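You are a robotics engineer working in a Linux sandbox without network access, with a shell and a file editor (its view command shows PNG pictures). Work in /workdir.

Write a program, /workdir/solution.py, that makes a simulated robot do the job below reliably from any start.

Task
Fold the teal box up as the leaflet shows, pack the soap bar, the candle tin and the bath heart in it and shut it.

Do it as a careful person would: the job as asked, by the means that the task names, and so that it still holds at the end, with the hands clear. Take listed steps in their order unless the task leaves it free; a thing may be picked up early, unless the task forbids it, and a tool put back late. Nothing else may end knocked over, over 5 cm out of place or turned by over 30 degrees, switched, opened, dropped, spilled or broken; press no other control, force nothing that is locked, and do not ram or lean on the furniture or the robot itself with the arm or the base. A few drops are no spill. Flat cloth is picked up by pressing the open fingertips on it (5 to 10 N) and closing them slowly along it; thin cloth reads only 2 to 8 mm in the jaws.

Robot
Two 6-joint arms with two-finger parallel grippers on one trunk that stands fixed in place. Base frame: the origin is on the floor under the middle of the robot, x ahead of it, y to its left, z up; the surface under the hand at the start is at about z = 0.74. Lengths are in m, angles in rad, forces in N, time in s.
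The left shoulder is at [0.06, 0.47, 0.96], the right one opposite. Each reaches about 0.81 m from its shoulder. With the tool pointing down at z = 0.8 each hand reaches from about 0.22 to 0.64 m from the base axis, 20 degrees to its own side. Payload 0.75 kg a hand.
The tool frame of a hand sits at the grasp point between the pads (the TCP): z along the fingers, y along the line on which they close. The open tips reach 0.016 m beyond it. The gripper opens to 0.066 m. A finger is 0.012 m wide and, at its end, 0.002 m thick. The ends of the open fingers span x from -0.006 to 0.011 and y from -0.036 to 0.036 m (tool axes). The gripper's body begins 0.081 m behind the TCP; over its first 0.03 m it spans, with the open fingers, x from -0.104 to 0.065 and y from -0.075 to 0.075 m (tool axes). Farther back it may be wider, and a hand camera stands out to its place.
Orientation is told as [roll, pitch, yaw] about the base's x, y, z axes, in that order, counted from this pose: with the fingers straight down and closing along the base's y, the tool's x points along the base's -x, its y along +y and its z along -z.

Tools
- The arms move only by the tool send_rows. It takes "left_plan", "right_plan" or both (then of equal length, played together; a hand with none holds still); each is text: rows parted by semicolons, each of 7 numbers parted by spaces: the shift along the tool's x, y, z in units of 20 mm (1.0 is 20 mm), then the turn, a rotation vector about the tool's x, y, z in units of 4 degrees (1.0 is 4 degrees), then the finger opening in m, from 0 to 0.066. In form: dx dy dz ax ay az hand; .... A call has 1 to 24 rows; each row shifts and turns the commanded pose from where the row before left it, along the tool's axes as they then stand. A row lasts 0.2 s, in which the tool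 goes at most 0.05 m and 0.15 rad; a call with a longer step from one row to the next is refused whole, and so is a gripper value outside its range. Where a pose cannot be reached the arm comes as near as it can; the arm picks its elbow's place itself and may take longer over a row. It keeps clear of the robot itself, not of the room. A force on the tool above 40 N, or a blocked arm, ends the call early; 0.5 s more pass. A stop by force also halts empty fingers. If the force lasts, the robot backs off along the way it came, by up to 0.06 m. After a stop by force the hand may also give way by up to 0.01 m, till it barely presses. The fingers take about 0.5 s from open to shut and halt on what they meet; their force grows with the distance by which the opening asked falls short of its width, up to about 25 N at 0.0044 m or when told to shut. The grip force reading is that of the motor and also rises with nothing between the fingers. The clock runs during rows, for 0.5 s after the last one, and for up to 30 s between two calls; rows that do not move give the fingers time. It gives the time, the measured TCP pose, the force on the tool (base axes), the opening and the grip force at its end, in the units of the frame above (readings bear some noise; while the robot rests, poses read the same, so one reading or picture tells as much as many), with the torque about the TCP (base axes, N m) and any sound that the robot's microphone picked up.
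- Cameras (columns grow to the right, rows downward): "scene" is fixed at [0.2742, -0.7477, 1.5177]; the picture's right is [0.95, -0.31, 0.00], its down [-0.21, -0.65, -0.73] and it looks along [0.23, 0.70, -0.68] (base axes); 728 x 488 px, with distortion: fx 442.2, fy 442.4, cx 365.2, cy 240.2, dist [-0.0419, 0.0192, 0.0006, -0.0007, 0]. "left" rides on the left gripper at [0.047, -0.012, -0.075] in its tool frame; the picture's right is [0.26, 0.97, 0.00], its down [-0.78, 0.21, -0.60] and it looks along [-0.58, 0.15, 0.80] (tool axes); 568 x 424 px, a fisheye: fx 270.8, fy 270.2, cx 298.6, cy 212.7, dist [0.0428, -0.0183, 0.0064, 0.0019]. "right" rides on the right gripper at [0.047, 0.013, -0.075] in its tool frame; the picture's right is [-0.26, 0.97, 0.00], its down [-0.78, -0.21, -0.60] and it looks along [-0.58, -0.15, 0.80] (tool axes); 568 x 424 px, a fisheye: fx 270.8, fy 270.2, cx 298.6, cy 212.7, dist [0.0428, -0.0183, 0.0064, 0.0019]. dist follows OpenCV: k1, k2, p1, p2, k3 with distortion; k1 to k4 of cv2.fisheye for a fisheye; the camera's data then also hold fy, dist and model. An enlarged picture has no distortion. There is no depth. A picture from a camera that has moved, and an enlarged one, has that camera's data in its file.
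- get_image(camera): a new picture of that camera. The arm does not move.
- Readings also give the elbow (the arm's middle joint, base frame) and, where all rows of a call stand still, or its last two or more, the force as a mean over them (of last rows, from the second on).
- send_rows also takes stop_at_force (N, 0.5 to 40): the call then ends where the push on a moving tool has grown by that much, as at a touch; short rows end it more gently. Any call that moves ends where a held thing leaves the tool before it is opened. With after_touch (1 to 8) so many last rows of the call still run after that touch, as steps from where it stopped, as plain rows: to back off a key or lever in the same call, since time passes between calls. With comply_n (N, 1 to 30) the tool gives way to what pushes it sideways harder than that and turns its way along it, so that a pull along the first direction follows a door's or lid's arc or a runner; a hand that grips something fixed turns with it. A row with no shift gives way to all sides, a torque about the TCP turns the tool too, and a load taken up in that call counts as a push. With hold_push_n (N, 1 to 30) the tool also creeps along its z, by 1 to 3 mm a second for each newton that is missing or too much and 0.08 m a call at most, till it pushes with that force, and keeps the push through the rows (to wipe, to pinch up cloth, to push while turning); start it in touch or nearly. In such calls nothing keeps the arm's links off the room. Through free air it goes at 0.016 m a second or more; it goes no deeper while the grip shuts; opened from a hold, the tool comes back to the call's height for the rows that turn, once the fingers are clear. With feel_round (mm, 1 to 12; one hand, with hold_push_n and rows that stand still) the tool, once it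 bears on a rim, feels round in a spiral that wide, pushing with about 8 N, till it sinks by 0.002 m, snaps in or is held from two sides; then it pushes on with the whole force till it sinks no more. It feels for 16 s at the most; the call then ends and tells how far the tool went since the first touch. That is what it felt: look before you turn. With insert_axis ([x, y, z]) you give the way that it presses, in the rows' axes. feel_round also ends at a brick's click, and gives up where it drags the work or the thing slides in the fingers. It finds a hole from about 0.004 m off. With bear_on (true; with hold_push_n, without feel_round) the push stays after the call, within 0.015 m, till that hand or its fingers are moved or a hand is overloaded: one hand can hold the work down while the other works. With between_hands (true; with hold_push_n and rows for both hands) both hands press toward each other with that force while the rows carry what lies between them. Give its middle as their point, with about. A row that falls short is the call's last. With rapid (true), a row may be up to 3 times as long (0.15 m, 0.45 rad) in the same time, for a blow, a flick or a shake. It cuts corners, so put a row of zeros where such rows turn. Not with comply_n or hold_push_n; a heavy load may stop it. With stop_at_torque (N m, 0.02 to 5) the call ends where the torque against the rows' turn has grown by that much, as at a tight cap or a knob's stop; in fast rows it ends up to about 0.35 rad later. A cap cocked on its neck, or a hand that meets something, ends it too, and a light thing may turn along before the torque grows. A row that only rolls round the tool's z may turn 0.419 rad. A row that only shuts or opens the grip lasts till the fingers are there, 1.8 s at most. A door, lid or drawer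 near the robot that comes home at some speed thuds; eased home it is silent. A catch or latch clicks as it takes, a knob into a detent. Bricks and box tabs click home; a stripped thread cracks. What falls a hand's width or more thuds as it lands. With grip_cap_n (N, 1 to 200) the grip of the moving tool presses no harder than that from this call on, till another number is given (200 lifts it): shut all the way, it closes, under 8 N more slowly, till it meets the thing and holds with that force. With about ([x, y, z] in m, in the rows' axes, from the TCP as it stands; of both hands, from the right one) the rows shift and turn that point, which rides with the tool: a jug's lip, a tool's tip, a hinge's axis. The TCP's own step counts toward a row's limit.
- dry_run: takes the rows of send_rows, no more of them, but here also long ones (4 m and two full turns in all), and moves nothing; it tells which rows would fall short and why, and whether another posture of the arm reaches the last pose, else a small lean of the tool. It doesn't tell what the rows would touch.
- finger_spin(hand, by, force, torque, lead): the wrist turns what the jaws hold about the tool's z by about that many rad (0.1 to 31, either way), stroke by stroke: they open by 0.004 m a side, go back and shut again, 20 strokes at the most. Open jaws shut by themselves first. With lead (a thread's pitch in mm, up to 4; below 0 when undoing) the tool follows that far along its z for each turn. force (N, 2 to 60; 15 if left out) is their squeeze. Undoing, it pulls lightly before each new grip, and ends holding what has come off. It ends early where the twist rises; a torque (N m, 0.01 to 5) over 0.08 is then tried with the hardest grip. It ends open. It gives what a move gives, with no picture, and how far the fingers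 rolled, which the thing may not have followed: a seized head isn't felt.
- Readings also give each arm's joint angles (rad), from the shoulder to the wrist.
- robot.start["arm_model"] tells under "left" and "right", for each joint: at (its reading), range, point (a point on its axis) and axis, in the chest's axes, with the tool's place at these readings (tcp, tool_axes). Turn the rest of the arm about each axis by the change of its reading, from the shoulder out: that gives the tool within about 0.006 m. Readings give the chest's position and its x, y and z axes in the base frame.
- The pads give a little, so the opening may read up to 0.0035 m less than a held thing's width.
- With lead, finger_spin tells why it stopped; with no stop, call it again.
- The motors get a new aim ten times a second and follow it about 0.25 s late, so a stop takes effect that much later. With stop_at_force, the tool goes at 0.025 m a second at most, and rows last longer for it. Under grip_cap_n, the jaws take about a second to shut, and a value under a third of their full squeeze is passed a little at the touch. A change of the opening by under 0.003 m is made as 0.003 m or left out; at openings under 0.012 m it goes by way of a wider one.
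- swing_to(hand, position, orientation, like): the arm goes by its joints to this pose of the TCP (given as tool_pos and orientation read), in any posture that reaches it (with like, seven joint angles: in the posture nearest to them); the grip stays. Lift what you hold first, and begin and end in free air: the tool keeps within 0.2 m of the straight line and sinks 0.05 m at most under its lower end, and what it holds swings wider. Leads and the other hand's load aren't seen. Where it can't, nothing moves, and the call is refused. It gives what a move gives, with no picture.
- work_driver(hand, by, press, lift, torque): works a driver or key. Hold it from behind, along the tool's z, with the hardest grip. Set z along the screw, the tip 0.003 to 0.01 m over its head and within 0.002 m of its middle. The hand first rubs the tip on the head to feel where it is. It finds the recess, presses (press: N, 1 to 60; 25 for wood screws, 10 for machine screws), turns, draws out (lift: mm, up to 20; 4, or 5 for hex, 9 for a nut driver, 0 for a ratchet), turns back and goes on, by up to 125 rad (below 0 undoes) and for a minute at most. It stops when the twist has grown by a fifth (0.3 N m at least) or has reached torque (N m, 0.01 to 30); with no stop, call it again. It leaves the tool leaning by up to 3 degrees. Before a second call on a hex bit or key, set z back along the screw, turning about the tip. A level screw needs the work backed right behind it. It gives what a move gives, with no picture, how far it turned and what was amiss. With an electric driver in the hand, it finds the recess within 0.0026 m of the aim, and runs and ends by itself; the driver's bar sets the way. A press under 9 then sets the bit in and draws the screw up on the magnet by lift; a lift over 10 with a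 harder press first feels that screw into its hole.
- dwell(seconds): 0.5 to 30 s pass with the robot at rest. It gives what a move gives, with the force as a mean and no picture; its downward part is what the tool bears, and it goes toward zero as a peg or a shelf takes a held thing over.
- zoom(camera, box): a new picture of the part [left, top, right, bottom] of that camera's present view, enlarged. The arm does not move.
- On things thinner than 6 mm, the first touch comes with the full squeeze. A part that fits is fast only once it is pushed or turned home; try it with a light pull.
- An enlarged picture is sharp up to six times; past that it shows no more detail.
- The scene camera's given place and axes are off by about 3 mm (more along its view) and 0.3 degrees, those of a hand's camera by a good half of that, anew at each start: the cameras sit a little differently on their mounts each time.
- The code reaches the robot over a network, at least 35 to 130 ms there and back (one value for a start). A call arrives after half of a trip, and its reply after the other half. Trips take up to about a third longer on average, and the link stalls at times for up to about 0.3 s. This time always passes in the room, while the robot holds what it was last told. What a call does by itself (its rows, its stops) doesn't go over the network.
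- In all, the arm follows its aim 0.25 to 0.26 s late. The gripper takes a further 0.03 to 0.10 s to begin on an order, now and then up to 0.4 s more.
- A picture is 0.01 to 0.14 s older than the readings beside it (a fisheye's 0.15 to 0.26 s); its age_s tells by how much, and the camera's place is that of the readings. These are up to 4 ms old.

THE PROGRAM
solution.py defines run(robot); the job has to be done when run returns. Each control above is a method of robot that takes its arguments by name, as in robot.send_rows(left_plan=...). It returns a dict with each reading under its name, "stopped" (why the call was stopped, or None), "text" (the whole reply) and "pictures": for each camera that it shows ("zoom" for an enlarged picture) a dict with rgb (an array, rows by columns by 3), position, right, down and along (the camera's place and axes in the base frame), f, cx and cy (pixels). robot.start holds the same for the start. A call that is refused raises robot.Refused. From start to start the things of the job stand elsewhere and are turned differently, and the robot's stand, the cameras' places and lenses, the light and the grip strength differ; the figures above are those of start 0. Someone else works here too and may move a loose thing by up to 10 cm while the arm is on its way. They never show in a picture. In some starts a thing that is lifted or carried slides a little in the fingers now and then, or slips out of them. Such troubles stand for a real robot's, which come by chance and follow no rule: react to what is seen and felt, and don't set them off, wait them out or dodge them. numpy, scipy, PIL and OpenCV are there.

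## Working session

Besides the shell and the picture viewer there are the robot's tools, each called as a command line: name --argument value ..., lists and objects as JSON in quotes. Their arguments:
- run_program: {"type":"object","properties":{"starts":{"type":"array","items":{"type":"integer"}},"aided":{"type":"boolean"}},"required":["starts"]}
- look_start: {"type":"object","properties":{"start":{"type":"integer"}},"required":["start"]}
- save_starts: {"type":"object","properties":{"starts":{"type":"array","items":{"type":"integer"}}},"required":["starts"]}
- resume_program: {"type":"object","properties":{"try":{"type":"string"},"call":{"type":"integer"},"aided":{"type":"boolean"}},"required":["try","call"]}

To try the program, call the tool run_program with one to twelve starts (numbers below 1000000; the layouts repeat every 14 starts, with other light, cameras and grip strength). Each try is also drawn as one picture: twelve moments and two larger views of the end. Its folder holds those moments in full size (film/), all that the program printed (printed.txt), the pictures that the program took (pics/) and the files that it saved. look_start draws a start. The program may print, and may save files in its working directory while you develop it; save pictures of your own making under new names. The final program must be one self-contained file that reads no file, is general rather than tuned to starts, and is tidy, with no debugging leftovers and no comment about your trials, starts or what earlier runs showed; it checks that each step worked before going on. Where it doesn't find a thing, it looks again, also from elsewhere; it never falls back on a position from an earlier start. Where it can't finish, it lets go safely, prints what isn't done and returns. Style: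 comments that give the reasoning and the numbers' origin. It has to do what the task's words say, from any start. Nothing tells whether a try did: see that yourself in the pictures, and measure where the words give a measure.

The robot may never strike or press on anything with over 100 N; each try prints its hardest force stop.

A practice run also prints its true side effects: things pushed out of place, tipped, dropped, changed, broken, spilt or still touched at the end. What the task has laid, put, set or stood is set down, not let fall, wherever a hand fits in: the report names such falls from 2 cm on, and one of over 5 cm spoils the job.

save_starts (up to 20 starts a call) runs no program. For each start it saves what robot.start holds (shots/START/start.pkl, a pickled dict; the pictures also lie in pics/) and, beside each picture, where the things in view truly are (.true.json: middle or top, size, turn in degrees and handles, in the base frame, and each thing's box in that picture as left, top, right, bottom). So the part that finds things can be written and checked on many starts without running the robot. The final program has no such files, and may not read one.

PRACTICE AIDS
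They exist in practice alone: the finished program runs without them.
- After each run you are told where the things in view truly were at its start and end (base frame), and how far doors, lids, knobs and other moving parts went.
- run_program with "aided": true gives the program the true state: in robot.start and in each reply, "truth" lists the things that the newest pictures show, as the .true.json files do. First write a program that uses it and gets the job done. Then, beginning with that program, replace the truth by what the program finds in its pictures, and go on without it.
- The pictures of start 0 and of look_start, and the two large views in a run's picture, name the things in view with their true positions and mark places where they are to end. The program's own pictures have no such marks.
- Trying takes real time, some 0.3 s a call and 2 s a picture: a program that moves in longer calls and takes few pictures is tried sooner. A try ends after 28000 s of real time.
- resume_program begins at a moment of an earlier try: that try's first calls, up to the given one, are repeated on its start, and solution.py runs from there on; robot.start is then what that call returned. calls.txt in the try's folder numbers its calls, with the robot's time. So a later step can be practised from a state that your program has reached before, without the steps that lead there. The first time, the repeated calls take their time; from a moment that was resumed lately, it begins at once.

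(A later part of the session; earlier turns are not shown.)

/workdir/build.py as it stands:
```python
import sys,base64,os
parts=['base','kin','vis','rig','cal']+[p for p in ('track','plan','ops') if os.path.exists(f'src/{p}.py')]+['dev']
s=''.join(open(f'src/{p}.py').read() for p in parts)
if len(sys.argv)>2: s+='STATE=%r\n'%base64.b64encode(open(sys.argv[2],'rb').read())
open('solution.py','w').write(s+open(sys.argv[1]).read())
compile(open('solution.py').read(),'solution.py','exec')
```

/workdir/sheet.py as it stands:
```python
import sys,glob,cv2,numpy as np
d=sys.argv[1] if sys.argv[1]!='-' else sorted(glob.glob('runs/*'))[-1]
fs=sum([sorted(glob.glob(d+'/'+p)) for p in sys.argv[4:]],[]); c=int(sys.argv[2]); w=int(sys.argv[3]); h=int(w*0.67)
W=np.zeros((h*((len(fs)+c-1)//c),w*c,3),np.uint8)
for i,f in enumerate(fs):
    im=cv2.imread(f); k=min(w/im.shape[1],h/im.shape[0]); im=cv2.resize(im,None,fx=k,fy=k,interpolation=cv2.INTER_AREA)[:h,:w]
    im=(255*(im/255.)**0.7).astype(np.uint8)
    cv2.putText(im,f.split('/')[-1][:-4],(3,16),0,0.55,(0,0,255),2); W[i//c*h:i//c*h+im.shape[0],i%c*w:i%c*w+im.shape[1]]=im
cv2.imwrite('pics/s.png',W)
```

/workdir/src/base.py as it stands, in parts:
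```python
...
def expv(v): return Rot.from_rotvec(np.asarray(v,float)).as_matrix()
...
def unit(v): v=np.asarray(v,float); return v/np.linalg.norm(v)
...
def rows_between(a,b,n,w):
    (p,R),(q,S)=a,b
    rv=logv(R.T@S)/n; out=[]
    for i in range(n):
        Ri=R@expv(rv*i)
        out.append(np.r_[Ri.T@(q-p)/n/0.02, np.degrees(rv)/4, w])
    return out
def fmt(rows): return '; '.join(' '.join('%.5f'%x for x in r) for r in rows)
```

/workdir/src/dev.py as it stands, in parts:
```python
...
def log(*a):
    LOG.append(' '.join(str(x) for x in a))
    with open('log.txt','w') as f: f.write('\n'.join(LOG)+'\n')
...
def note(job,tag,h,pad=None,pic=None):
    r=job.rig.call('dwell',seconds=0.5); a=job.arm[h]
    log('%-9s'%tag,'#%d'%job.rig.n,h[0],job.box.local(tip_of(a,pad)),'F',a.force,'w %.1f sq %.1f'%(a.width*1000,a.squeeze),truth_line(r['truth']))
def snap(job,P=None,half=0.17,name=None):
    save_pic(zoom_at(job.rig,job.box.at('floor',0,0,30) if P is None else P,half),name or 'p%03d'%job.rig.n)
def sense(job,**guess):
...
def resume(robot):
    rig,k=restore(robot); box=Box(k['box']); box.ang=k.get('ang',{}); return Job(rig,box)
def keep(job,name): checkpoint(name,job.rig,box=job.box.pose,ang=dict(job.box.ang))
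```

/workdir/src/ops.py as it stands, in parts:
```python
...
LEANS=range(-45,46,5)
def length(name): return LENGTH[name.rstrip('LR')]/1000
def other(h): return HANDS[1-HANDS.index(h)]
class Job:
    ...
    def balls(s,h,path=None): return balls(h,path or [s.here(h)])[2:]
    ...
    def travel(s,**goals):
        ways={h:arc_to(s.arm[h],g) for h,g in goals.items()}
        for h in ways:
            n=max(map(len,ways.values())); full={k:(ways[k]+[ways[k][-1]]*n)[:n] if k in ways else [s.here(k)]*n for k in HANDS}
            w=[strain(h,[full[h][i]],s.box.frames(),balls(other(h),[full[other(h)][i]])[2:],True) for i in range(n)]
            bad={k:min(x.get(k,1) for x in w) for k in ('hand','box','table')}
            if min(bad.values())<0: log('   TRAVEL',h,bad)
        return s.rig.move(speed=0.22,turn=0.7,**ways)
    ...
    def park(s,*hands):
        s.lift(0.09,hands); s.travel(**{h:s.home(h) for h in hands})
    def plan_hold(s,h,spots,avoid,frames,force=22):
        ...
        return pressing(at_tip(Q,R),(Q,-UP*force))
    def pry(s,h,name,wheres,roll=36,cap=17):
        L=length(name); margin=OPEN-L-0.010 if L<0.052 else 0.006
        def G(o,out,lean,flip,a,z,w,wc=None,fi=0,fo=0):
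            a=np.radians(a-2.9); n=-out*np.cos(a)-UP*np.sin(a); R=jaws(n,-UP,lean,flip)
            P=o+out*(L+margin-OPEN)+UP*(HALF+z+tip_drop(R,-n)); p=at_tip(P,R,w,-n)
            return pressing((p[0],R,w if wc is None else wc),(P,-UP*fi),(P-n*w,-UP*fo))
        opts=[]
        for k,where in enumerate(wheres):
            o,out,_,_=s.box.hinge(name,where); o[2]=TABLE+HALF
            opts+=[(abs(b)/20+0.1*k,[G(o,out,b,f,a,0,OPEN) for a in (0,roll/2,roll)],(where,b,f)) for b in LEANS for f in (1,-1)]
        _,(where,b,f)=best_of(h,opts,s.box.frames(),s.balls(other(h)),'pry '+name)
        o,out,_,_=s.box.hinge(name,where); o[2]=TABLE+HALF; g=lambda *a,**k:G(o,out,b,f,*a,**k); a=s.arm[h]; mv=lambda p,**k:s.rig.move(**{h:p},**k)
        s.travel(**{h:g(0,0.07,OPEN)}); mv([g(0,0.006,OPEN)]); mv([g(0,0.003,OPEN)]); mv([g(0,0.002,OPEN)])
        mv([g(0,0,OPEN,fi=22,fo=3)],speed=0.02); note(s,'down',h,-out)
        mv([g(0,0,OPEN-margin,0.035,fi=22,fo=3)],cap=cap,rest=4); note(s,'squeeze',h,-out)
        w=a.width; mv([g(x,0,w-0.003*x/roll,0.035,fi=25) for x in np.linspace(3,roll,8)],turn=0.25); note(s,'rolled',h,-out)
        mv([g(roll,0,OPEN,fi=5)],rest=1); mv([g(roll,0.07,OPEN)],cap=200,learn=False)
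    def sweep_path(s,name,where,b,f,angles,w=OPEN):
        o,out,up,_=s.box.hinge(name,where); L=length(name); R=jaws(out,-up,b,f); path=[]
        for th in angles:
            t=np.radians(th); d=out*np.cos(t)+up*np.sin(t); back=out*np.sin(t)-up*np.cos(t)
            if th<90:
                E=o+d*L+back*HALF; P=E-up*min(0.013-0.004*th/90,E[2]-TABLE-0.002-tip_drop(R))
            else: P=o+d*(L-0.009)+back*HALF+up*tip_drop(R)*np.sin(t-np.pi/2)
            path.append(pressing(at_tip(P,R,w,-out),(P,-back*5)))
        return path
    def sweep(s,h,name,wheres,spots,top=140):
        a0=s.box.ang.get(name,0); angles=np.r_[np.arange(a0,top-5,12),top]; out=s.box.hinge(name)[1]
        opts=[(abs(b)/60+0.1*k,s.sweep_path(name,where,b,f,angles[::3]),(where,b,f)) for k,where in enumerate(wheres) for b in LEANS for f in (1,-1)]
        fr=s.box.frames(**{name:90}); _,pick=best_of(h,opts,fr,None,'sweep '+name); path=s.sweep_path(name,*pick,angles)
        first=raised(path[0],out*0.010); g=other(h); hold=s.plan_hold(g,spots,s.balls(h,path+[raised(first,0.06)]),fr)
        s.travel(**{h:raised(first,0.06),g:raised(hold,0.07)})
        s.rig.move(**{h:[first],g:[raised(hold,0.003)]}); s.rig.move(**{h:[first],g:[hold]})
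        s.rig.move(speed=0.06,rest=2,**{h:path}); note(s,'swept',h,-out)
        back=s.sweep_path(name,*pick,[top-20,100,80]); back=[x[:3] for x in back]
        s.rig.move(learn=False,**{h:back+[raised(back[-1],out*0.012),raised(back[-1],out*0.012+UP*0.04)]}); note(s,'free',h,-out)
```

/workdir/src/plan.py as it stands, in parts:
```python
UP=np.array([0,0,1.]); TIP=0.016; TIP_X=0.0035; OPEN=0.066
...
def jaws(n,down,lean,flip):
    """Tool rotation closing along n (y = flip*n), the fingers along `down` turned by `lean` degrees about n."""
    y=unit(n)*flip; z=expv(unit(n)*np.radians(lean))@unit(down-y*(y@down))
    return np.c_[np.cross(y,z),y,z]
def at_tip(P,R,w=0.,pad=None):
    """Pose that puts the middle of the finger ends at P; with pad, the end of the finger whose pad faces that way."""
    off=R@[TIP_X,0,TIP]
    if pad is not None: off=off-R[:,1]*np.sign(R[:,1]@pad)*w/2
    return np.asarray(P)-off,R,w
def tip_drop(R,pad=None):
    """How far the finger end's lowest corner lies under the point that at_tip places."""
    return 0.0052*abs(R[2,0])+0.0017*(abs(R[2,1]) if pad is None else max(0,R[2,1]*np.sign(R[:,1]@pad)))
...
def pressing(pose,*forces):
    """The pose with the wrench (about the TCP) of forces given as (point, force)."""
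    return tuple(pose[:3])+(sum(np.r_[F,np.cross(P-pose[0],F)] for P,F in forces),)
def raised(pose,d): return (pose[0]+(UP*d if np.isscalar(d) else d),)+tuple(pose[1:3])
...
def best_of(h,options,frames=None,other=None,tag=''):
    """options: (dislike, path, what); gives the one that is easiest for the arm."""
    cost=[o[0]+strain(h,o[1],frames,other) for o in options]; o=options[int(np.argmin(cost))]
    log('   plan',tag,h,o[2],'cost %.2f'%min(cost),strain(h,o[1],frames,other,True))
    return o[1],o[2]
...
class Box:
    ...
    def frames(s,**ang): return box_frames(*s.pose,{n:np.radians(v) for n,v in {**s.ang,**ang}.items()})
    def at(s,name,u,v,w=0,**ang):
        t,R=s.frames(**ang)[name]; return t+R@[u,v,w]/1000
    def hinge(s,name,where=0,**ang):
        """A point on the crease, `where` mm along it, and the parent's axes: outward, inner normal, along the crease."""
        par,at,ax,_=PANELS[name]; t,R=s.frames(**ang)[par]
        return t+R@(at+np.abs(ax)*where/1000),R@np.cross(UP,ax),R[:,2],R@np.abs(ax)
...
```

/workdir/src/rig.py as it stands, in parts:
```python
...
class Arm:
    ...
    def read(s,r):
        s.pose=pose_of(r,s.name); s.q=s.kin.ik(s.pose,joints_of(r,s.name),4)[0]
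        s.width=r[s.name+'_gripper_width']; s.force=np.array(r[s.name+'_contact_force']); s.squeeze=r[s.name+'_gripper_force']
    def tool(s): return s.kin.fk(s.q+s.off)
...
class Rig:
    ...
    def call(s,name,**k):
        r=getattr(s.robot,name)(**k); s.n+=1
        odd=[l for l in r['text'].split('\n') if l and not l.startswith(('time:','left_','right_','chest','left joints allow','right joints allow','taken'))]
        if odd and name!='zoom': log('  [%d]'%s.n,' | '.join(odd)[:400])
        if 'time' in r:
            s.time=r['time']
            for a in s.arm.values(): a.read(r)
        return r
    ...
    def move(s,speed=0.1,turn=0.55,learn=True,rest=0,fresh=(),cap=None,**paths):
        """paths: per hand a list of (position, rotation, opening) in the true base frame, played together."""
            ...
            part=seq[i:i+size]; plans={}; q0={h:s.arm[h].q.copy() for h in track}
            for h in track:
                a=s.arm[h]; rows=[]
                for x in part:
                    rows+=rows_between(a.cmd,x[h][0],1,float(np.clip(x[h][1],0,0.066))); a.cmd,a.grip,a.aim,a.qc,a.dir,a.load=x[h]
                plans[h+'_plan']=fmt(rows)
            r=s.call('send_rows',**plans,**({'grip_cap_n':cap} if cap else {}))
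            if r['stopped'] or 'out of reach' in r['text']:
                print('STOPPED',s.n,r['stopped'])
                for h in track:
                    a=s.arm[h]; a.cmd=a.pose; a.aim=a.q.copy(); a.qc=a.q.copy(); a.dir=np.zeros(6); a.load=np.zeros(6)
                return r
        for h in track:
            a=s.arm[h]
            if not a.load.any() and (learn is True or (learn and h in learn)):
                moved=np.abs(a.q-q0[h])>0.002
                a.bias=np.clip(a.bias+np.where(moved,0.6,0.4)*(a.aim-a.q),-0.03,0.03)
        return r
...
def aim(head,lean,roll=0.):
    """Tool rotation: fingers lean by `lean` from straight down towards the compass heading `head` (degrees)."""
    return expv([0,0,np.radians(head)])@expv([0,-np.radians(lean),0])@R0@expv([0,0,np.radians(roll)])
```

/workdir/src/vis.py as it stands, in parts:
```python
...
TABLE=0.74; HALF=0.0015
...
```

View /workdir/pics/s.png

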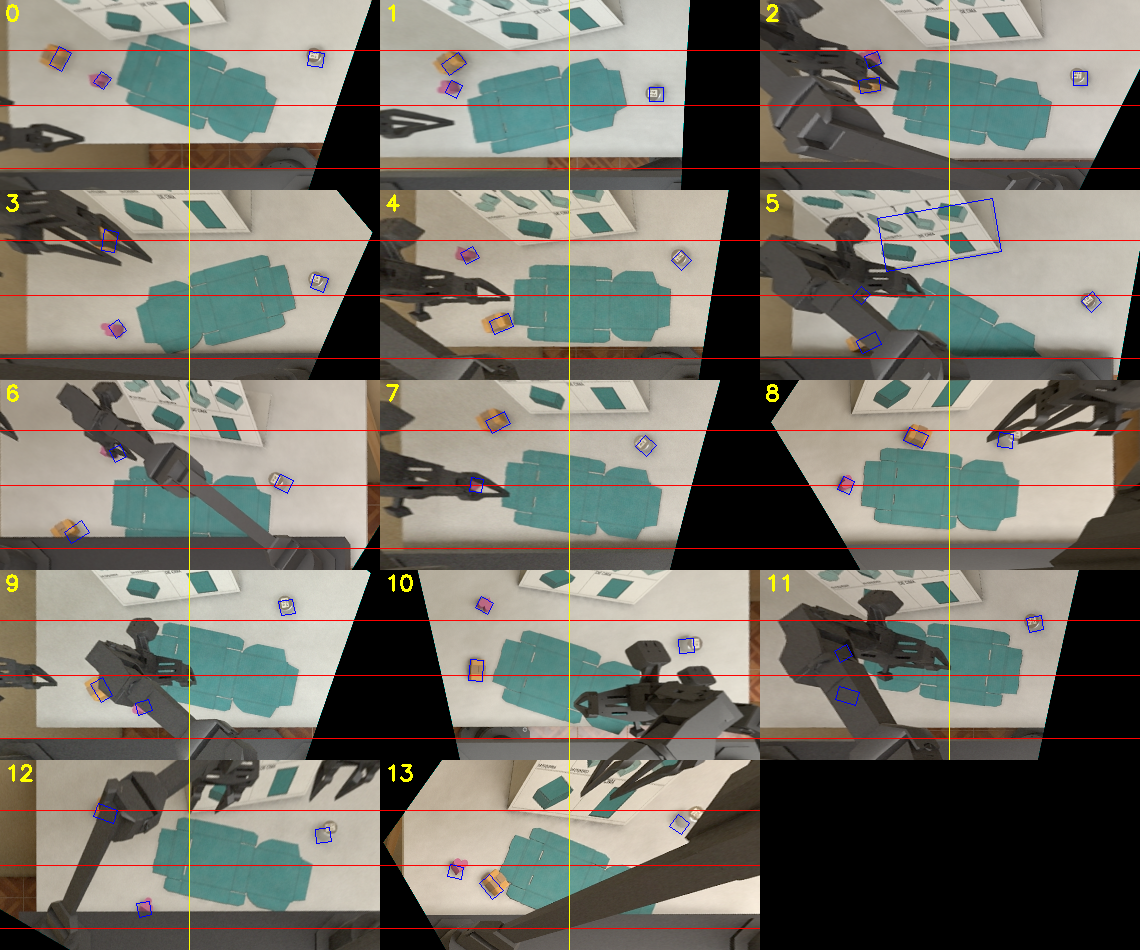

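```bash
cd /workdir; python3 - <<'E'
s=open('src/ops.py').read()
a=s.index("    def pry("); b=s.index("    def sweep_path")
s=s[:a]+'''    def pry(s,h,name,wheres,roll=36,cap=12,press=28):
        L=length(name); span=min(L+0.011,0.060); gape=min(OPEN,span+0.008)
        def G(o,out,lean,flip,a,z,w,wc=None,fi=0,fo=0):
            a=np.radians(a-3.0); n=-out*np.cos(a)-UP*np.sin(a); R=jaws(n,-UP,lean,flip)
            P=o+out*(L-span)+UP*(HALF+z+tip_drop(R,-n)); p=at_tip(P,R,w,-n)
            return pressing((p[0],R,w if wc is None else wc),(P,-UP*fi),(P-n*w,-UP*fo))
        opts=[]
        for k,where in enumerate(wheres):
            o,out,_,_=s.box.hinge(name,where); o[2]=TABLE+HALF
            opts+=[(abs(b)/20+0.1*k,[G(o,out,b,f,a,0,gape) for a in (0,roll/2,roll)],(where,b,f)) for b in LEANS for f in (1,-1)]
        _,(where,b,f)=best_of(h,opts,s.box.frames(),s.balls(other(h)),'pry '+name)
        o,out,_,_=s.box.hinge(name,where); o[2]=TABLE+HALF; g=lambda *a,**k:G(o,out,b,f,*a,**k); a=s.arm[h]; mv=lambda p,**k:s.rig.move(**{h:p},**k)
        s.travel(**{h:g(0,0.07,gape)}); mv([g(0,0.006,gape)]); mv([g(0,0.003,gape)]); mv([g(0,0.002,gape)])
        mv([g(0,0,gape,fi=press-5,fo=3)],speed=0.02); note(s,'down',h,-out)
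        mv([g(0,0,span,span-0.008,fi=press-5,fo=3)],cap=cap,rest=4); note(s,'squeeze',h,-out)
        w=a.width; mv([g(x,0,w-0.002*x/roll,span-0.008,fi=press) for x in np.linspace(3,roll,8)],turn=0.25); note(s,'rolled',h,-out)
        held=a.squeeze>4
        mv([g(roll,0,w+0.003,fi=12),g(roll,0.02,gape),g(roll,0.07,gape)],speed=0.2,cap=200,learn=False)
        return held
    def let_up(s,h):
        s.rig.move(speed=0.2,learn=False,**{h:[raised(s.arm[h].tool()+(s.arm[h].grip,),0.08)]})
    def ear(s,h,name,spots):
        o,out,up,along=s.box.hinge(name); side='side'+name[-1]; sg=1 if name[-1]=='R' else -1
        top=o+along*sg*0.0228; n=unit(up*[1,1,0])
        def way(b,f):
            R=jaws(n,-UP,b,f); pose=lambda x,y,w=OPEN:(top+out*x+up*y-n*(w/2+0.005)-R[:,0]*TIP_X,R,w)
            arc=[pose(0.038*np.cos(t),0.038*np.sin(t)) for t in np.radians(np.arange(-28,136,18))]
            return arc,(top-out*0.032+up*0.0015-R[:,0]*TIP_X-UP*0.003,R,0.004)
        opts=[(abs(b)/50,way(b,f)[0][::3],(b,f)) for b in range(-35,36,5) for f in (1,-1)]
        fr=s.box.frames(); _,pick=best_of(h,opts,fr,None,'ear '+name); arc,pinch=way(*pick)
        g=other(h); hold=s.plan_hold(g,spots,s.balls(h,arc+[raised(arc[0],0.04)]),fr)
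        s.travel(**{h:raised(arc[0],0.04),g:raised(hold,0.07)})
        s.rig.move(**{h:[arc[0]],g:[raised(hold,0.003)]}); s.rig.move(**{h:[arc[0]],g:[hold]})
        s.rig.move(speed=0.07,learn=False,**{h:arc}); note(s,'round',h)
        s.rig.move(speed=0.02,rest=3,cap=12,learn=False,**{h:[pinch]}); note(s,'pinched',h)
        s.rig.move(speed=0.05,cap=200,learn=False,**{h:[(pinch[0]+n*0.012,pinch[1],0.05),(pinch[0]+n*0.012+UP*0.05,pinch[1],0.05)]}); note(s,'free',h)
        s.let_up(g)
'''+s[b:]
s=s.replace("note(s,'free',h,-out)\n","note(s,'free',h,-out)\n        s.let_up(g)\n")
open('src/ops.py','w').write(s)
E
cat > exp/f2.py <<'E'
def run(robot):
    j=resume(robot); B=j.box; sense(j)
    def fold(name,wp,ws,spots,top):
        for i in range(3):
            ok=j.pry('right',name,wp); sense(j,**{name:15})
            if ok: break
        j.sweep('right',name,ws,[B.at(*p,1.5) for p in spots],top=top); sense(j,**{name:76 if 'side' in name else 94}); j.park('left','right')
    fold('wingL',[10,30],[0],[('lid',50,160),('back',50,120)],172)
    fold('wingR',[10,30],[0],[('lid',-50,160),('back',-50,120)],172)
    keep(j,'a')
    fold('sideL',[60,40,75],[20,40],[('floor',55,-20),('floor',55,-50)],143)
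    fold('sideR',[20,50,75],[20,40],[('floor',-45,-20),('floor',-45,-50)],143); snap(j)
    keep(j,'b')
    for h,n,u,v in (('right','bearL',40,-30),('right','bearR',-40,-30),('left','fearL',30,20),('left','fearR',-30,20)):
        j.ear(h,n,[B.at('floor',u,v,1.5),B.at('floor',0,v,1.5)]); sense(j,**{n:94}); j.park('left','right')
    snap(j); keep(j,'c')
E
python3 build.py exp/f2.py runs/019_start4/cp_a.pkl; python3 fake.py v | grep -v '^[a-z]* *#'
```

```text
fake ok: 241 s, least wrist bend {'left': 25, 'right': 22}
   plan pry wingL right (10, 0, 1) cost 0.03 {'bend': 0.82}
   plan sweep wingL right (0, 0, 1) cost 0.00 {}
   hold left [ 50.  160.    6.4] lean 40 cost 0.27 {}
   plan pry wingR right (10, 0, 1) cost 0.00 {}
   plan sweep wingR right (0, 0, 1) cost 0.00 {}
   hold left [-50.  120.    4.1] lean 40 cost 0.54 {'shoulder': 0.74, 'hand': 0.88}
checkpoint a call 121
   plan pry sideL right (60, -5, 1) cost 0.36 {'reach': 0.92, 'shoulder': 0.68}
   plan sweep sideL right (40, 5, 1) cost 0.22 {'shoulder': 0.81}
   hold left [ 55.  -50.    3.3] lean 10 cost 0.27 {'hand': 0.9}
   plan pry sideR right (20, 0, -1) cost 0.00 {}
   plan sweep sideR right (20, 0, 1) cost 0.00 {}
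   hold left [-45.  -20.    4.1] lean 40 cost 0.64 {'hand': 0.47}
checkpoint b call 166
   plan ear bearL right (0, -1) cost 0.01 {'reach': 0.9}
   hold left [ 40.  -30.    3.9] lean 10 cost 0.07 {}
   plan ear bearR right (0, -1) cost 0.00 {}
   hold left [-40.  -30.    3.9] lean 10 cost 0.07 {}
   plan ear fearL left (0, 1) cost 0.03 {'reach': 0.83}
   hold right [30.  20.   3.9] lean 10 cost 0.07 {}
   plan ear fearR left (0, 1) cost 0.00 {}
   hold right [-30.   20.    3.9] lean 10 cost 0.07 {}
checkpoint c call 218
```

resume_program --try "019_start4" --call 75 --aided true

```text
start 4: the program ran to its end; ended at 423 s after 203 calls; force stops 1, the hardest at 45 N; side effects: none; picture: runs/020_start4/film.png
truly, at the start (base frame, m): teal box middle [0.368, -0.004, 0.741], turned 178.0 degrees; soap bar middle [0.3, 0.245, 0.752], turned 112.0 degrees; teal box inside top [0.368, -0.006, 0.743], turned 178.0 degrees; candle tin middle [0.528, -0.404, 0.753], turned 135.0 degrees; bath heart middle [0.546, 0.358, 0.751], turned 119.0 degrees; teal box back wall middle [0.364, -0.121, 0.741], turned to -0.0 degrees (shut 90.0, open 0.0); teal box right back ear middle [0.252, -0.117, 0.741], turned to 0.0 degrees (shut 90.0, open 0.0); teal box right side middle [0.256, 0.0, 0.741], turned to 0.0 degrees (shut 90.0, open 0.0); teal box left back ear middle [0.476, -0.124, 0.741], turned to 0.0 degrees (shut 90.0, open 0.0); teal box lid middle [0.361, -0.233, 0.741], turned to 0.0 degrees (shut 90.0, open 0.0); teal box left side middle [0.48, -0.008, 0.741], turned to 0.0 degrees (shut 90.0, open 0.0); teal box right lid wing middle [0.259, -0.233, 0.741], turned to 0.0 degrees (shut 90.0, open 0.0); teal box inner wall middle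 [0.374, 0.171, 0.741], turned to 0.0 degrees (shut 90.0, open 0.0); teal box wall top middle [0.373, 0.142, 0.741], turned to -0.0 degrees (shut 90.0, open 0.0); teal box right front ear middle [0.26, 0.117, 0.741], turned to -0.0 degrees (shut 90.0, open 0.0); teal box front wall middle [0.372, 0.113, 0.741], turned to -0.0 degrees (shut 90.0, open 0.0)
truly, at the end (base frame, m): teal box middle [0.375, 0.029, 0.742], turned 177.0 degrees; soap bar middle [0.293, 0.272, 0.752], turned 104.0 degrees; teal box inside top [0.375, 0.027, 0.743], turned 177.0 degrees; candle tin middle [0.528, -0.404, 0.753], turned 135.0 degrees; bath heart middle [0.546, 0.358, 0.751], turned 119.0 degrees; teal box lid flap middle [0.359, -0.285, 0.763], turned to 93.8 degrees (shut 90.0, open 0.0); teal box lid middle [0.363, -0.2, 0.741], turned to 0.0 degrees (shut 90.0, open 0.0); teal box inner wall middle [0.384, 0.204, 0.742], turned to 0.0 degrees (shut 90.0, open 0.0); teal box left lid wing middle [0.444, -0.207, 0.761], turned to 94.0 degrees (shut 90.0, open 0.0); teal box right lid wing middle [0.261, -0.198, 0.742], turned to 0.2 degrees (shut 90.0, open 0.0); teal box wall top middle [0.383, 0.175, 0.742], turned to 0.0 degrees (shut 90.0, open 0.0); teal box right front ear middle [0.269, 0.152, 0.742], turned to 0.7 degrees (shut 90.0, open 0.0); teal box front wall middle [0.381, 0.146, 0.741], turned to 0.0 degrees (shut 90.0, open 0.0); teal box left front ear middle [0.474, 0.142, 0.766], turned to 0.6 degrees (shut 90.0, open 0.0); teal box back wall middle [0.369, -0.088, 0.742], turned to -0.0 degrees (shut 90.0, open 0.0); teal box left back ear middle [0.461, -0.092, 0.766], turned to 1.8 degrees (shut 90.0, open 0.0)
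truly, parts that move: teal box back wall turns from 90 (shut) to 0 (open) degrees: -0 at the start, -0 to 0.2 on the way, -0 at the end; teal box right back ear turns from 90 (shut) to 0 (open) degrees: 0 at the start, 0 to 0 on the way, 0 at the end; teal box right side turns from 90 (shut) to 0 (open) degrees: 0 at the start, 0 to 1.3 on the way, 1.2 at the end; teal box left back ear turns from 90 (shut) to 0 (open) degrees: 0 at the start, -10.4 to 8.7 on the way, 1.8 at the end; teal box lid turns from 90 (shut) to 0 (open) degrees: 0 at the start, -0.1 to 0.1 on the way, 0 at the end; teal box left side turns from 90 (shut) to 0 (open) degrees: 0 at the start, 0 to 139.7 on the way, 74.9 at the end; teal box right lid wing turns from 90 (shut) to 0 (open) degrees: 0 at the start, 0 to 0.2 on the way, 0.2 at the end; teal box inner wall turns from 90 (shut) to 0 (open) degrees: 0 at the start, 0 to 0 on the way, 0 at the end
STOPPED 103 None
STOPPED 104 None
STOPPED 105 None
STOPPED 106 None
STOPPED 108 None
STOPPED 110 None
STOPPED 115 None
STOPPED 116 None
STOPPED 117 None
STOPPED 118 None
STOPPED 120 None
STOPPED 122 None
STOPPED 127 None
STOPPED 128 None
STOPPED 129 None
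STOPPED 130 None
STOPPED 132 None
STOPPED 134 None
STOPPED 139 None
STOPPED 140 None
STOPPED 177 None
STOPPED 178 None
STOPPED 180 None
STOPPED 182 None
STOPPED 188 None
STOPPED 190 None
STOPPED 192 None
STOPPED 194 stopped in row 5 (right hand): the force on the tool passed its limit at 45 N (the readings are from after the stop); the commanded pose is now the measured one
STOPPED 202 None
STOPPED 204 None
STOPPED 206 None
STOPPED 237 None
STOPPED 238 None
STOPPED 239 None
STOPPED 240 None
STOPPED 242 None
STOPPED 244 None
STOPPED 264 None
STOPPED 265 None
STOPPED 266 None
STOPPED 267 None
STOPPED 270 None
STOPPED 272 None
```

```bash
cd /workdir; ./L | grep -v '^   \(plan\|hold\)' | sed 's/flap 9[0-9]//; s/, 0.74[0-9]\]/]/'; python3 sheet.py - 2 600 'p*.jpg'
```

```text
sense [359.8  12.2] 176.8 {'wingL': 3, 'flap': 94}
down      #82 r [-133.9  239.9   -0.4] F [-1.5 -0.8 28. ] w 62.4 sq 0.0 box [0.362, 0.013] y177 t0  wingL 3
squeeze   #84 r [-124.7  240.1   -0.2] F [ 2.3  0.9 22.5] w 52.4 sq 9.9 box [0.363, 0.013] y177 t0  wingL 2
rolled    #86 r [-113.   240.7   29. ] F [ 8.2  3.2 15.3] w 47.5 sq 6.9 box [0.363, 0.013] y177 t0  wingL 45
sense [358.4  11.5] 176.1 {'wingL': 20, 'flap': 94}
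swept     #94 r [-48.7 231.7   6.9] F [ 1.1 -2.8  9.1] w 64.5 sq 0.1 box [0.364, 0.01] y175 t0  wingL 172
free      #96 r [-102.4  230.3   69.9] F [ 0.8 -0.2 -2.2] w 64.5 sq 0.1 box [0.364, 0.01] y175 t0  wingL 94
sense [359.3  17.9] 173.5 {'wingL': 94, 'flap': 94}
  [103] right hand out of reach, approached as far as the arm can: row 2 (row 2: the arm would meet the robot's body; short by 0.011 m and 0.0 rad)
  [104] right hand out of reach, approached as far as the arm can: row 1 (row 1: the arm would meet the robot's body; short by 0.02 m and 0.017 rad)
  [105] right hand out of reach, approached as far as the arm can: row 1 (row 1: the arm would meet the robot's body; short by 0.019 m and 0.017 rad)
  [106] right hand out of reach, approached as far as the arm can: row 1 (row 1: the arm would meet the robot's body; short by 0.011 m and 0.017 rad)
down      #107 r [131.6 239.2  47.5] F [-0.2  1.   1.8] w 61.6 sq 0.1 box [0.362, 0.019] y173 t0  wingL 94
  [108] right hand out of reach, approached as far as the arm can: row 1 (row 1: the arm would meet the robot's body; short by 0.018 m and 0.035 rad)
squeeze   #109 r [129.7 239.   47.4] F [-0.4  1.4  1.1] w 58.6 sq 0.1 box [0.362, 0.019] y173 t0  wingL 94
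  [110] right hand out of reach, approached as far as the arm can: row 1 (row 1: the arm would meet the robot's body; short by 0.011 m and 0.017 rad)
rolled    #111 r [124.3 241.7  43.2] F [-1.3 -0.4  0. ] w 44.0 sq 0.0 box [0.362, 0.019] y173 t0  wingL 94
sense [359.3  17.7] 173.4 {'wingL': 94, 'flap': 94}
  [115] right hand out of reach, approached as far as the arm can: row 2 (row 2: the arm would meet the robot's body; short by 0.016 m and 0.0 rad)
  [116] right hand out of reach, approached as far as the arm can: row 1 (row 1: the arm would meet the robot's body; short by 0.02 m and 0.017 rad)
  [117] right hand out of reach, approached as far as the arm can: row 1 (row 1: the arm would meet the robot's body; short by 0.02 m and 0.017 rad)
  [118] right hand out of reach, approached as far as the arm can: row 1 (row 1: the arm would meet the robot's body; short by 0.008 m and 0.017 rad)
down      #119 r [131.6 241.6  53.4] F [ 0.3 -0.5  0.7] w 62.1 sq 0.0 box [0.362, 0.018] y173 t0  wingL 94
  [120] right hand out of reach, approached as far as the arm can: row 1 (row 1: the arm would meet the robot's body; short by 0.016 m and 0.017 rad)
squeeze   #121 r [130.1 243.1  52.8] F [-0.6 -0.8  1.5] w 58.1 sq 0.1 box [0.362, 0.018] y173 t0  wingL 94
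  [122] right hand out of reach, approached as far as the arm can: row 1 (row 1: the arm would meet the robot's body; short by 0.009 m and 0.017 rad)
rolled    #123 r [125.2 243.6  46.7] F [-0.3 -0.8  0.4] w 45.1 sq 0.0 box [0.362, 0.018] y173 t0  wingL 94
sense [359.3  17.7] 173.4 {'wingL': 94, 'flap': 94}
  [127] right hand out of reach, approached as far as the arm can: row 2 (row 2: the arm would meet the robot's body; short by 0.013 m and 0.0 rad)
  [128] right hand out of reach, approached as far as the arm can: row 1 (row 1: the arm would meet the robot's body; short by 0.019 m and 0.017 rad)
  [129] right hand out of reach, approached as far as the arm can: row 1 (row 1: the arm would meet the robot's body; short by 0.019 m and 0.017 rad)
  [130] right hand out of reach, approached as far as the arm can: row 1 (row 1: the arm would meet the robot's body; short by 0.008 m and 0.017 rad)
down      #131 r [132.4 237.4  50.4] F [0.5 0.4 1.9] w 61.0 sq 0.0 box [0.362, 0.018] y173 t0  wingL 94
  [132] right hand out of reach, approached as far as the arm can: row 1 (row 1: the arm would meet the robot's body; short by 0.016 m and 0.017 rad)
squeeze   #133 r [131.  237.5  49.7] F [-0.6  1.2  0.6] w 58.1 sq 0.1 box [0.362, 0.018] y173 t0  wingL 94
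  [134] right hand out of reach, approached as far as the arm can: row 1 (row 1: the arm would meet the robot's body; short by 0.008 m and 0.017 rad)
rolled    #135 r [124.3 239.7  44.9] F [ 0.2 -0.3  1.1] w 45.1 sq 0.0 box [0.362, 0.018] y173 t0  wingL 94
sense [359.3  17.7] 173.4 {'wingL': 94, 'flap': 94}
  [139] right hand out of reach, approached as far as the arm can: row 2 (row 2: the arm would meet the robot's body; short by 0.009 m and 0.0 rad)
  [140] right hand out of reach, approached as far as the arm can: row 1 (row 1: the arm would meet the robot's body; short by 0.01 m and 0.0 rad)
swept     #142 r [ 48.1 232.5   6.7] F [-2.3 -2.1  1. ] w 63.7 sq 0.0 box [0.362, 0.018] y173 t0  wingL 94
free      #144 r [100.8 229.9  76.1] F [-0.3 -0.6 -2.6] w 63.7 sq 0.1 box [0.362, 0.018] y173 t0  wingL 94
sense [359.1  17.7] 173.5 {'wingL': 94, 'flap': 94}
checkpoint a call 148
down      #154 r [-141.6   75.2   -0.4] F [-6.6 -3.6 29.6] w 65.1 sq 0.1 box [0.362, 0.018] y173 t0 wingL 94
squeeze   #156 r [-138.8   75.4   -0. ] F [ 1.6  1.9 20.3] w 59.9 sq 9.2 box [0.364, 0.018] y173 t0 wingL 94
rolled    #158 r [-127.1   77.    32.8] F [ 6.8  2.9 19.4] w 54.5 sq 8.1 box [0.364, 0.018] y173 t0 sideL 40 wingL 94
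sense [359.3  16.3] 172.9 {'wingL': 94, 'flap': 94, 'sideL': 17}
swept     #166 r [-57.1  19.9  28.5] F [7.  3.8 7.5] w 65.9 sq 1.4 box [0.363, 0.017] y173 t0 bearL -10 fearL -10 sideL 140
free      #168 r [-110.    21.5   74.1] F [-0.4 -0.5 -1.2] w 65.6 sq 0.0 box [0.363, 0.017] y173 t0 sideL 75 wingL 94
sense [358.3  20. ] 172.8 {'wingL': 94, 'flap': 94, 'sideL': 75}
  [177] right hand out of reach, approached as far as the arm can: row 1 (row 1: the arm would meet the robot's body; short by 0.009 m and 0.017 rad)
  [178] right hand out of reach, approached as far as the arm can: row 1 (row 1: the arm would meet the robot's body; short by 0.014 m and 0.017 rad)
down      #179 r [140.2  18.3   5.9] F [-0.5 -4.2  4.9] w 65.6 sq 0.1 box [0.361, 0.021] y173 t0 sideL 75
  [180] right hand out of reach, approached as far as the arm can: row 1 (row 1: the arm would meet the robot's body; short by 0.011 m and 0.017 rad)
squeeze   #181 r [140.2  18.3   5.9] F [-0.4 -3.4  5.1] w 65.6 sq 0.1 box [0.361, 0.021] y173 t0 sideL 75
  [182] right hand out of reach, approached as far as the arm can: row 1 (row 1: the arm would meet the robot's body; short by 0.01 m and 0.017 rad)
rolled    #183 r [134.4  18.3   6.2] F [ 0.3 -6.   4.4] w 53.7 sq 0.0 box [0.361, 0.021] y173 t0 sideL 75
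sense [360.3  19.2] 172.7 {'wingL': 94, 'flap': 94, 'sideL': 75}
  [188] right hand out of reach, approached as far as the arm can: row 1 (row 1: the arm would meet the robot's body; short by 0.003 m and 0.017 rad)
  [190] right hand out of reach, approached as far as the arm can: row 1 (row 1: the arm would meet the robot's body; short by 0.018 m and 0.035 rad)
down      #191 r [141.8  17.9   5.2] F [-3.8 -7.9  7.9] w 65.9 sq 0.1 box [0.363, 0.02] y173 t0 sideL 75
  [192] right hand out of reach, approached as far as the arm can: row 4 (row 4: the arm would meet the robot's body; short by 0.006 m and 0.017 rad)
squeeze   #193 r [136.4  19.9   0. ] F [-3.4 -3.  28.3] w 59.9 sq 9.5 box [0.364, 0.02] y173 t0 sideL 75
  [194] stops so far: 1, the hardest at 45 N | stopped in row 5 (right hand): the force on the tool passed its limit at 45 N (the readings are from after the stop); the commanded pose is now the measured one
  [195] stops so far: 1, the hardest at 45 N
rolled    #195 r [136.7  19.9   2.7] F [ 0.4 -0.6 -0.3] w 60.2 sq 0.0 box [0.365, 0.02] y173 t0 sideL 75 sideR 1
  [196] stops so far: 1, the hardest at 45 N
sense [364.5  17.9] 172.7 {'wingL': 94, 'flap': 94, 'sideL': 75}
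  [198] stops so far: 1, the hardest at 45 N
  [199] stops so far: 1, the hardest at 45 N
  [200] stops so far: 1, the hardest at 45 N
  [201] stops so far: 1, the hardest at 45 N
  [202] right hand out of reach, approached as far as the arm can: row 2 (row 2: the arm would meet the robot's body; short by 0.019 m and 0.035 rad) | stops so far: 1, the hardest at 45 N
  [203] stops so far: 1, the hardest at 45 N
down      #203 r [143.1  20.7   0.5] F [1.9 0.2 3.6] w 65.9 sq 0.2 box [0.367, 0.019] y173 t0 sideL 75 sideR 1
  [204] right hand out of reach, approached as far as the arm can: row 1 (row 1: the arm would meet the robot's body; short by 0.012 m and 0.017 rad) | stops so far: 1, the hardest at 45 N
  [205] stops so far: 1, the hardest at 45 N
squeeze   #205 r [143.1  20.7   0.5] F [1.2 0.9 4.4] w 65.9 sq 0.1 box [0.367, 0.019] y173 t0 sideL 75 sideR 1
  [206] right hand out of reach, approached as far as the arm can: row 1 (row 1: the arm would meet the robot's body; short by 0.013 m and 0.035 rad) | stops so far: 1, the hardest at 45 N
  [207] stops so far: 1, the hardest at 45 N
rolled    #207 r [137.1  22.5   0.5] F [ 0.5 -2.   0.8] w 50.8 sq 0.1 box [0.367, 0.018] y173 t0 sideL 75 sideR 1
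  [208] stops so far: 1, the hardest at 45 N
sense [368.3  19. ] 172.6 {'wingL': 94, 'flap': 94, 'sideL': 75}
  [210] stops so far: 1, the hardest at 45 N
  [211] stops so far: 1, the hardest at 45 N
  [212] stops so far: 1, the hardest at 45 N
  [213] stops so far: 1, the hardest at 45 N
  [214] stops so far: 1, the hardest at 45 N
swept     #214 r [41.8 25.9 20.2] F [-2.8 -3.8  0.8] w 65.9 sq 0.1 box [0.372, 0.022] y172 t0 sideL 75 sideR 1
  [215] stops so far: 1, the hardest at 45 N
  [216] stops so far: 1, the hardest at 45 N
free      #216 r [112.9  21.5  75.7] F [ 0.2  0.4 -1.5] w 65.9 sq 0.0 box [0.372, 0.022] y172 t0 sideL 75 sideR 1
  [217] stops so far: 1, the hardest at 45 N
sense [366.   25.3] 173.0 {'wingL': 94, 'flap': 94, 'sideL': 75}
  [219] stops so far: 1, the hardest at 45 N
  [220] stops so far: 1, the hardest at 45 N
checkpoint b call 221
  [222] stops so far: 1, the hardest at 45 N
  [223] stops so far: 1, the hardest at 45 N
  [224] stops so far: 1, the hardest at 45 N
  [225] stops so far: 1, the hardest at 45 N
  [226] stops so far: 1, the hardest at 45 N
  [227] stops so far: 1, the hardest at 45 N
round     #227 r [-130.7   76.9   43.9] F [ -4.5 -13.9   7.7] w 65.9 sq 0.0 box [0.377, 0.034] y179 t0 bearL 8 sideL 102 sideR 1 wingL 94
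  [228] stops so far: 1, the hardest at 45 N
  [229] stops so far: 1, the hardest at 45 N
pinched   #229 r [-127.3   73.9   42. ] F [ 2.8 -8.6  6.5] w 16.5 sq 0.0 box [0.377, 0.034] y179 t0 bearL 8 sideL 78 sideR 1 wingL 94
  [230] stops so far: 1, the hardest at 45 N
  [231] stops so far: 1, the hardest at 45 N
free      #231 r [-81.   51.7  74.4] F [ 0.7  0.7 -1.7] w 50.2 sq 0.0 box [0.377, 0.034] y179 t0 bearL 3 fearR 1 front 1 sideL 75 sideR 1 wingL 94
  [232] stops so far: 1, the hardest at 45 N
sense [372.6  34.5] 178.8 {'wingL': 94, 'flap': 94, 'bearL': 3, 'sideL': 75}
  [234] stops so far: 1, the hardest at 45 N
  [235] stops so far: 1, the hardest at 45 N
  [236] stops so far: 1, the hardest at 45 N
  [237] right hand out of reach, approached as far as the arm can: row 7 (row 7: the arm would meet the robot's body; short by 0.009 m and 0.017 rad) | stops so far: 1, the hardest at 45 N
  [238] right hand out of reach, approached as far as the arm can: row 1 (row 1: the arm would meet the robot's body; short by 0.009 m and 0.035 rad) | stops so far: 1, the hardest at 45 N
  [239] right hand out of reach, approached as far as the arm can: row 1 (row 1: the arm would meet the robot's body; short by 0.012 m and 0.035 rad) | stops so far: 1, the hardest at 45 N
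  [240] right hand out of reach, approached as far as the arm can: row 1 (row 1: the arm would meet the robot's body; short by 0.012 m and 0.035 rad) | stops so far: 1, the hardest at 45 N
  [241] stops so far: 1, the hardest at 45 N
round     #241 r [139.4 137.2  43.3] F [-0.5 -1.4  0.7] w 65.9 sq 0.0 box [0.375, 0.035] y179 t0 fearR 1 front 1 sideL 75 sideR 1
  [242] right hand out of reach, approached as far as the arm can: row 3 (row 3: the arm would meet the robot's body; short by 0.005 m and 0.0 rad) | stops so far: 1, the hardest at 45 N
  [243] stops so far: 1, the hardest at 45 N
pinched   #243 r [138.2 127.   43.6] F [-1.2 -2.4  1.1] w 58.9 sq 0.1 box [0.375, 0.035] y179 t0 fearR 1 front 1 sideL 75 sideR 1
  [244] right hand out of reach, approached as far as the arm can: row 8 (row 8: the arm would meet the robot's body; short by 0.003 m and 0.0 rad) | stops so far: 1, the hardest at 45 N
  [245] stops so far: 1, the hardest at 45 N
free      #245 r [125.2  67.3   4.7] F [-1.4 -5.2  3.7] w 46.7 sq 0.0 box [0.375, 0.035] y179 t0 fearR 1 front 1 sideL 75 sideR 1
  [246] stops so far: 1, the hardest at 45 N
sense [372.7  34.5] 178.9 {'wingL': 94, 'flap': 94, 'bearL': 3, 'sideL': 75}
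  [248] stops so far: 1, the hardest at 45 N
  [249] stops so far: 1, the hardest at 45 N
  [250] stops so far: 1, the hardest at 45 N
  [251] stops so far: 1, the hardest at 45 N
  [252] stops so far: 1, the hardest at 45 N
  [253] stops so far: 1, the hardest at 45 N
  [254] stops so far: 1, the hardest at 45 N
round     #254 l [-134.3  -88.1   48.4] F [-3.1 14.7  6.3] w 65.9 sq 0.0 box [0.377, 0.033] y177 t0 bearL 3 fearL 1 fearR 1 sideL 84 sideR 1
  [255] stops so far: 1, the hardest at 45 N
  [256] stops so far: 1, the hardest at 45 N
pinched   #256 l [-108.   -57.6   43.8] F [0.4 1.8 3.5] w 5.1 sq 0.1 box [0.378, 0.032] y177 t0 bearL 3 fearL 1 fearR 1 sideL 83 sideR 1
  [257] stops so far: 1, the hardest at 45 N
  [258] stops so far: 1, the hardest at 45 N
free      #258 l [-86.5 -55.2  79.3] F [ 0.1  0.  -1.5] w 50.0 sq 0.0 box [0.377, 0.032] y177 t0 bearL 2 fearL 1 fearR 1 sideL 75 sideR 1
  [259] stops so far: 1, the hardest at 45 N
sense [372.4  28.3] 177.0 {'wingL': 94, 'flap': 94, 'bearL': 2, 'sideL': 75}
  [261] stops so far: 1, the hardest at 45 N
  [262] stops so far: 1, the hardest at 45 N
  [263] stops so far: 1, the hardest at 45 N
  [264] left hand out of reach, approached as far as the arm can: row 11 (row 11: the arm would meet the robot's body; short by 0.021 m and 0.087 rad) | stops so far: 1, the hardest at 45 N
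  [265] left hand out of reach, approached as far as the arm can: row 1 (row 1: the arm would meet the robot's body; short by 0.013 m and 0.035 rad) | stops so far: 1, the hardest at 45 N
  [266] left hand out of reach, approached as far as the arm can: row 1 (row 1: the arm would meet the robot's body; short by 0.013 m and 0.035 rad) | stops so far: 1, the hardest at 45 N
  [267] left hand out of reach, approached as far as the arm can: row 1 (row 1: the arm would meet the robot's body; short by 0.018 m and 0.035 rad) | stops so far: 1, the hardest at 45 N
  [268] stops so far: 1, the hardest at 45 N
round     #268 l [ 144.2 -134.5   41.2] F [ 1.  -0.5  0.8] w 65.1 sq 0.0 box [0.375, 0.029] y177 t0 bearL 2 fearR 1 sideL 75 sideR 1 wingL 94
  [269] stops so far: 1, the hardest at 45 N
  [270] left hand out of reach, approached as far as the arm can: row 2 (row 2: the arm would meet the robot's body; short by 0.004 m and 0.0 rad) | stops so far: 1, the hardest at 45 N
  [271] stops so far: 1, the hardest at 45 N
pinched   #271 l [141.3 -95.5   7.7] F [-0.7  2.7  0.5] w 25.9 sq 0.2 box [0.375, 0.029] y177 t0 bearL 2 fearR 1 sideL 75 sideR 1 wingL 94
  [272] left hand out of reach, approached as far as the arm can: row 1 (row 1: the arm would meet the robot's body; short by 0.007 m and 0.017 rad) | stops so far: 1, the hardest at 45 N
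  [273] stops so far: 1, the hardest at 45 N
free      #273 l [141.2 -94.9   7.3] F [-1.   2.4  0.8] w 13.0 sq 0.1 box [0.375, 0.029] y177 t0 bearL 2 fearR 1 sideL 75 sideR 1 wingL 94
  [274] stops so far: 1, the hardest at 45 N
sense [372.4  28.4] 177.0 {'wingL': 94, 'flap': 94, 'bearL': 2, 'sideL': 75}
  [276] stops so far: 1, the hardest at 45 N
  [277] stops so far: 1, the hardest at 45 N
checkpoint c call 278
```

View /workdir/pics/s.png

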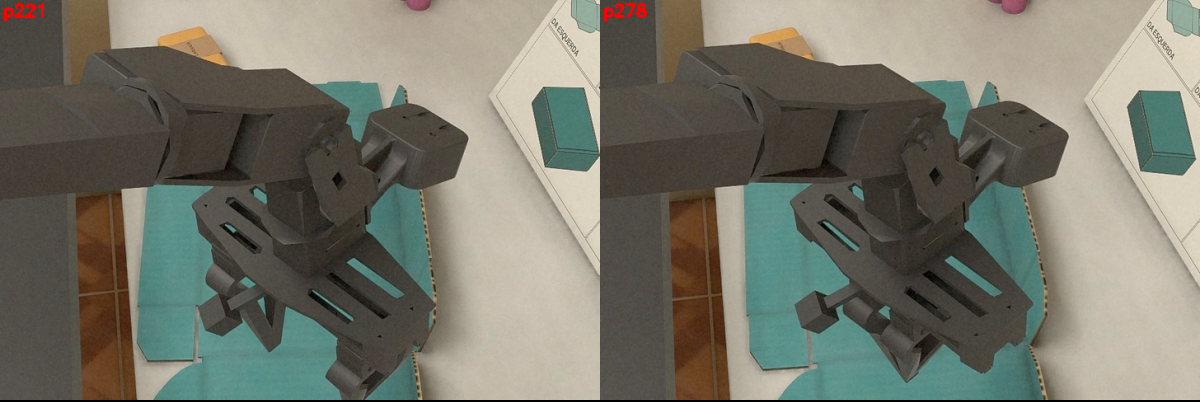

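```bash
cd /workdir; python3 - <<'E'
s=open('src/rig.py').read()
s=s.replace("'right joints allow','taken'","'right joints allow','taken','stops so far'").replace("if odd and name!='zoom'","if odd and name not in ('zoom','dry_run')")
s=s.replace("print('STOPPED',s.n,r['stopped'])\n","if STRICT: raise SystemExit('stopped at call %d: %s'%(s.n,r['stopped']))\n")
s="STRICT=True\n"+s
open('src/rig.py','w').write(s)
E
cat > exp/f3.py <<'E'
import re
def run(robot):
    j=resume(robot); rig=j.rig; j.park('left','right'); out=[]
    rig.move(left=[([0.3,0.45,0.95],aim(0,0))])
    a=j.arm['right']
    for y in (-0.2,0.0):
      for lean,head in ((0,0),(25,180),(25,90)):
        for roll in (0,90,-90):
          for w in (0.0,0.066):
            for z in (0.756,0.80):
                if y==0 and (lean or z>0.76): continue
                R=aim(head,lean,roll) if head!=180 else expv([0,np.radians(lean),0])@aim(0,0,roll)
                if head==90: R=expv([np.radians(lean),0,0])@aim(0,0,roll)
                p=np.array([0.31,y,z]); rows=rows_between(a.cmd,(p+[0,0,0.1],R),1,w)+rows_between((p+[0,0,0.1],R),(p,R),1,w)+rows_between((p,R),(p-[0.132,0,0],R),22,w)
                t=rig.call('dry_run',right_plan=fmt(rows))['text']; m=re.search(r'row (\d+)[^\n]*?body; short by ([\d.]+)',t)
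                if len(out)<1: log(t[:600])
                x=None if not m else 0.31-0.006*(int(m.group(1))-2)+float(m.group(2))
                out.append((y,z,R,w,x,m and m.group(1),t[:200]))
    pickle.dump(out,open('probe.pkl','wb'))
E
python3 build.py exp/f3.py runs/006_start4/cp_cal.pkl
```

```text
(no output)
```

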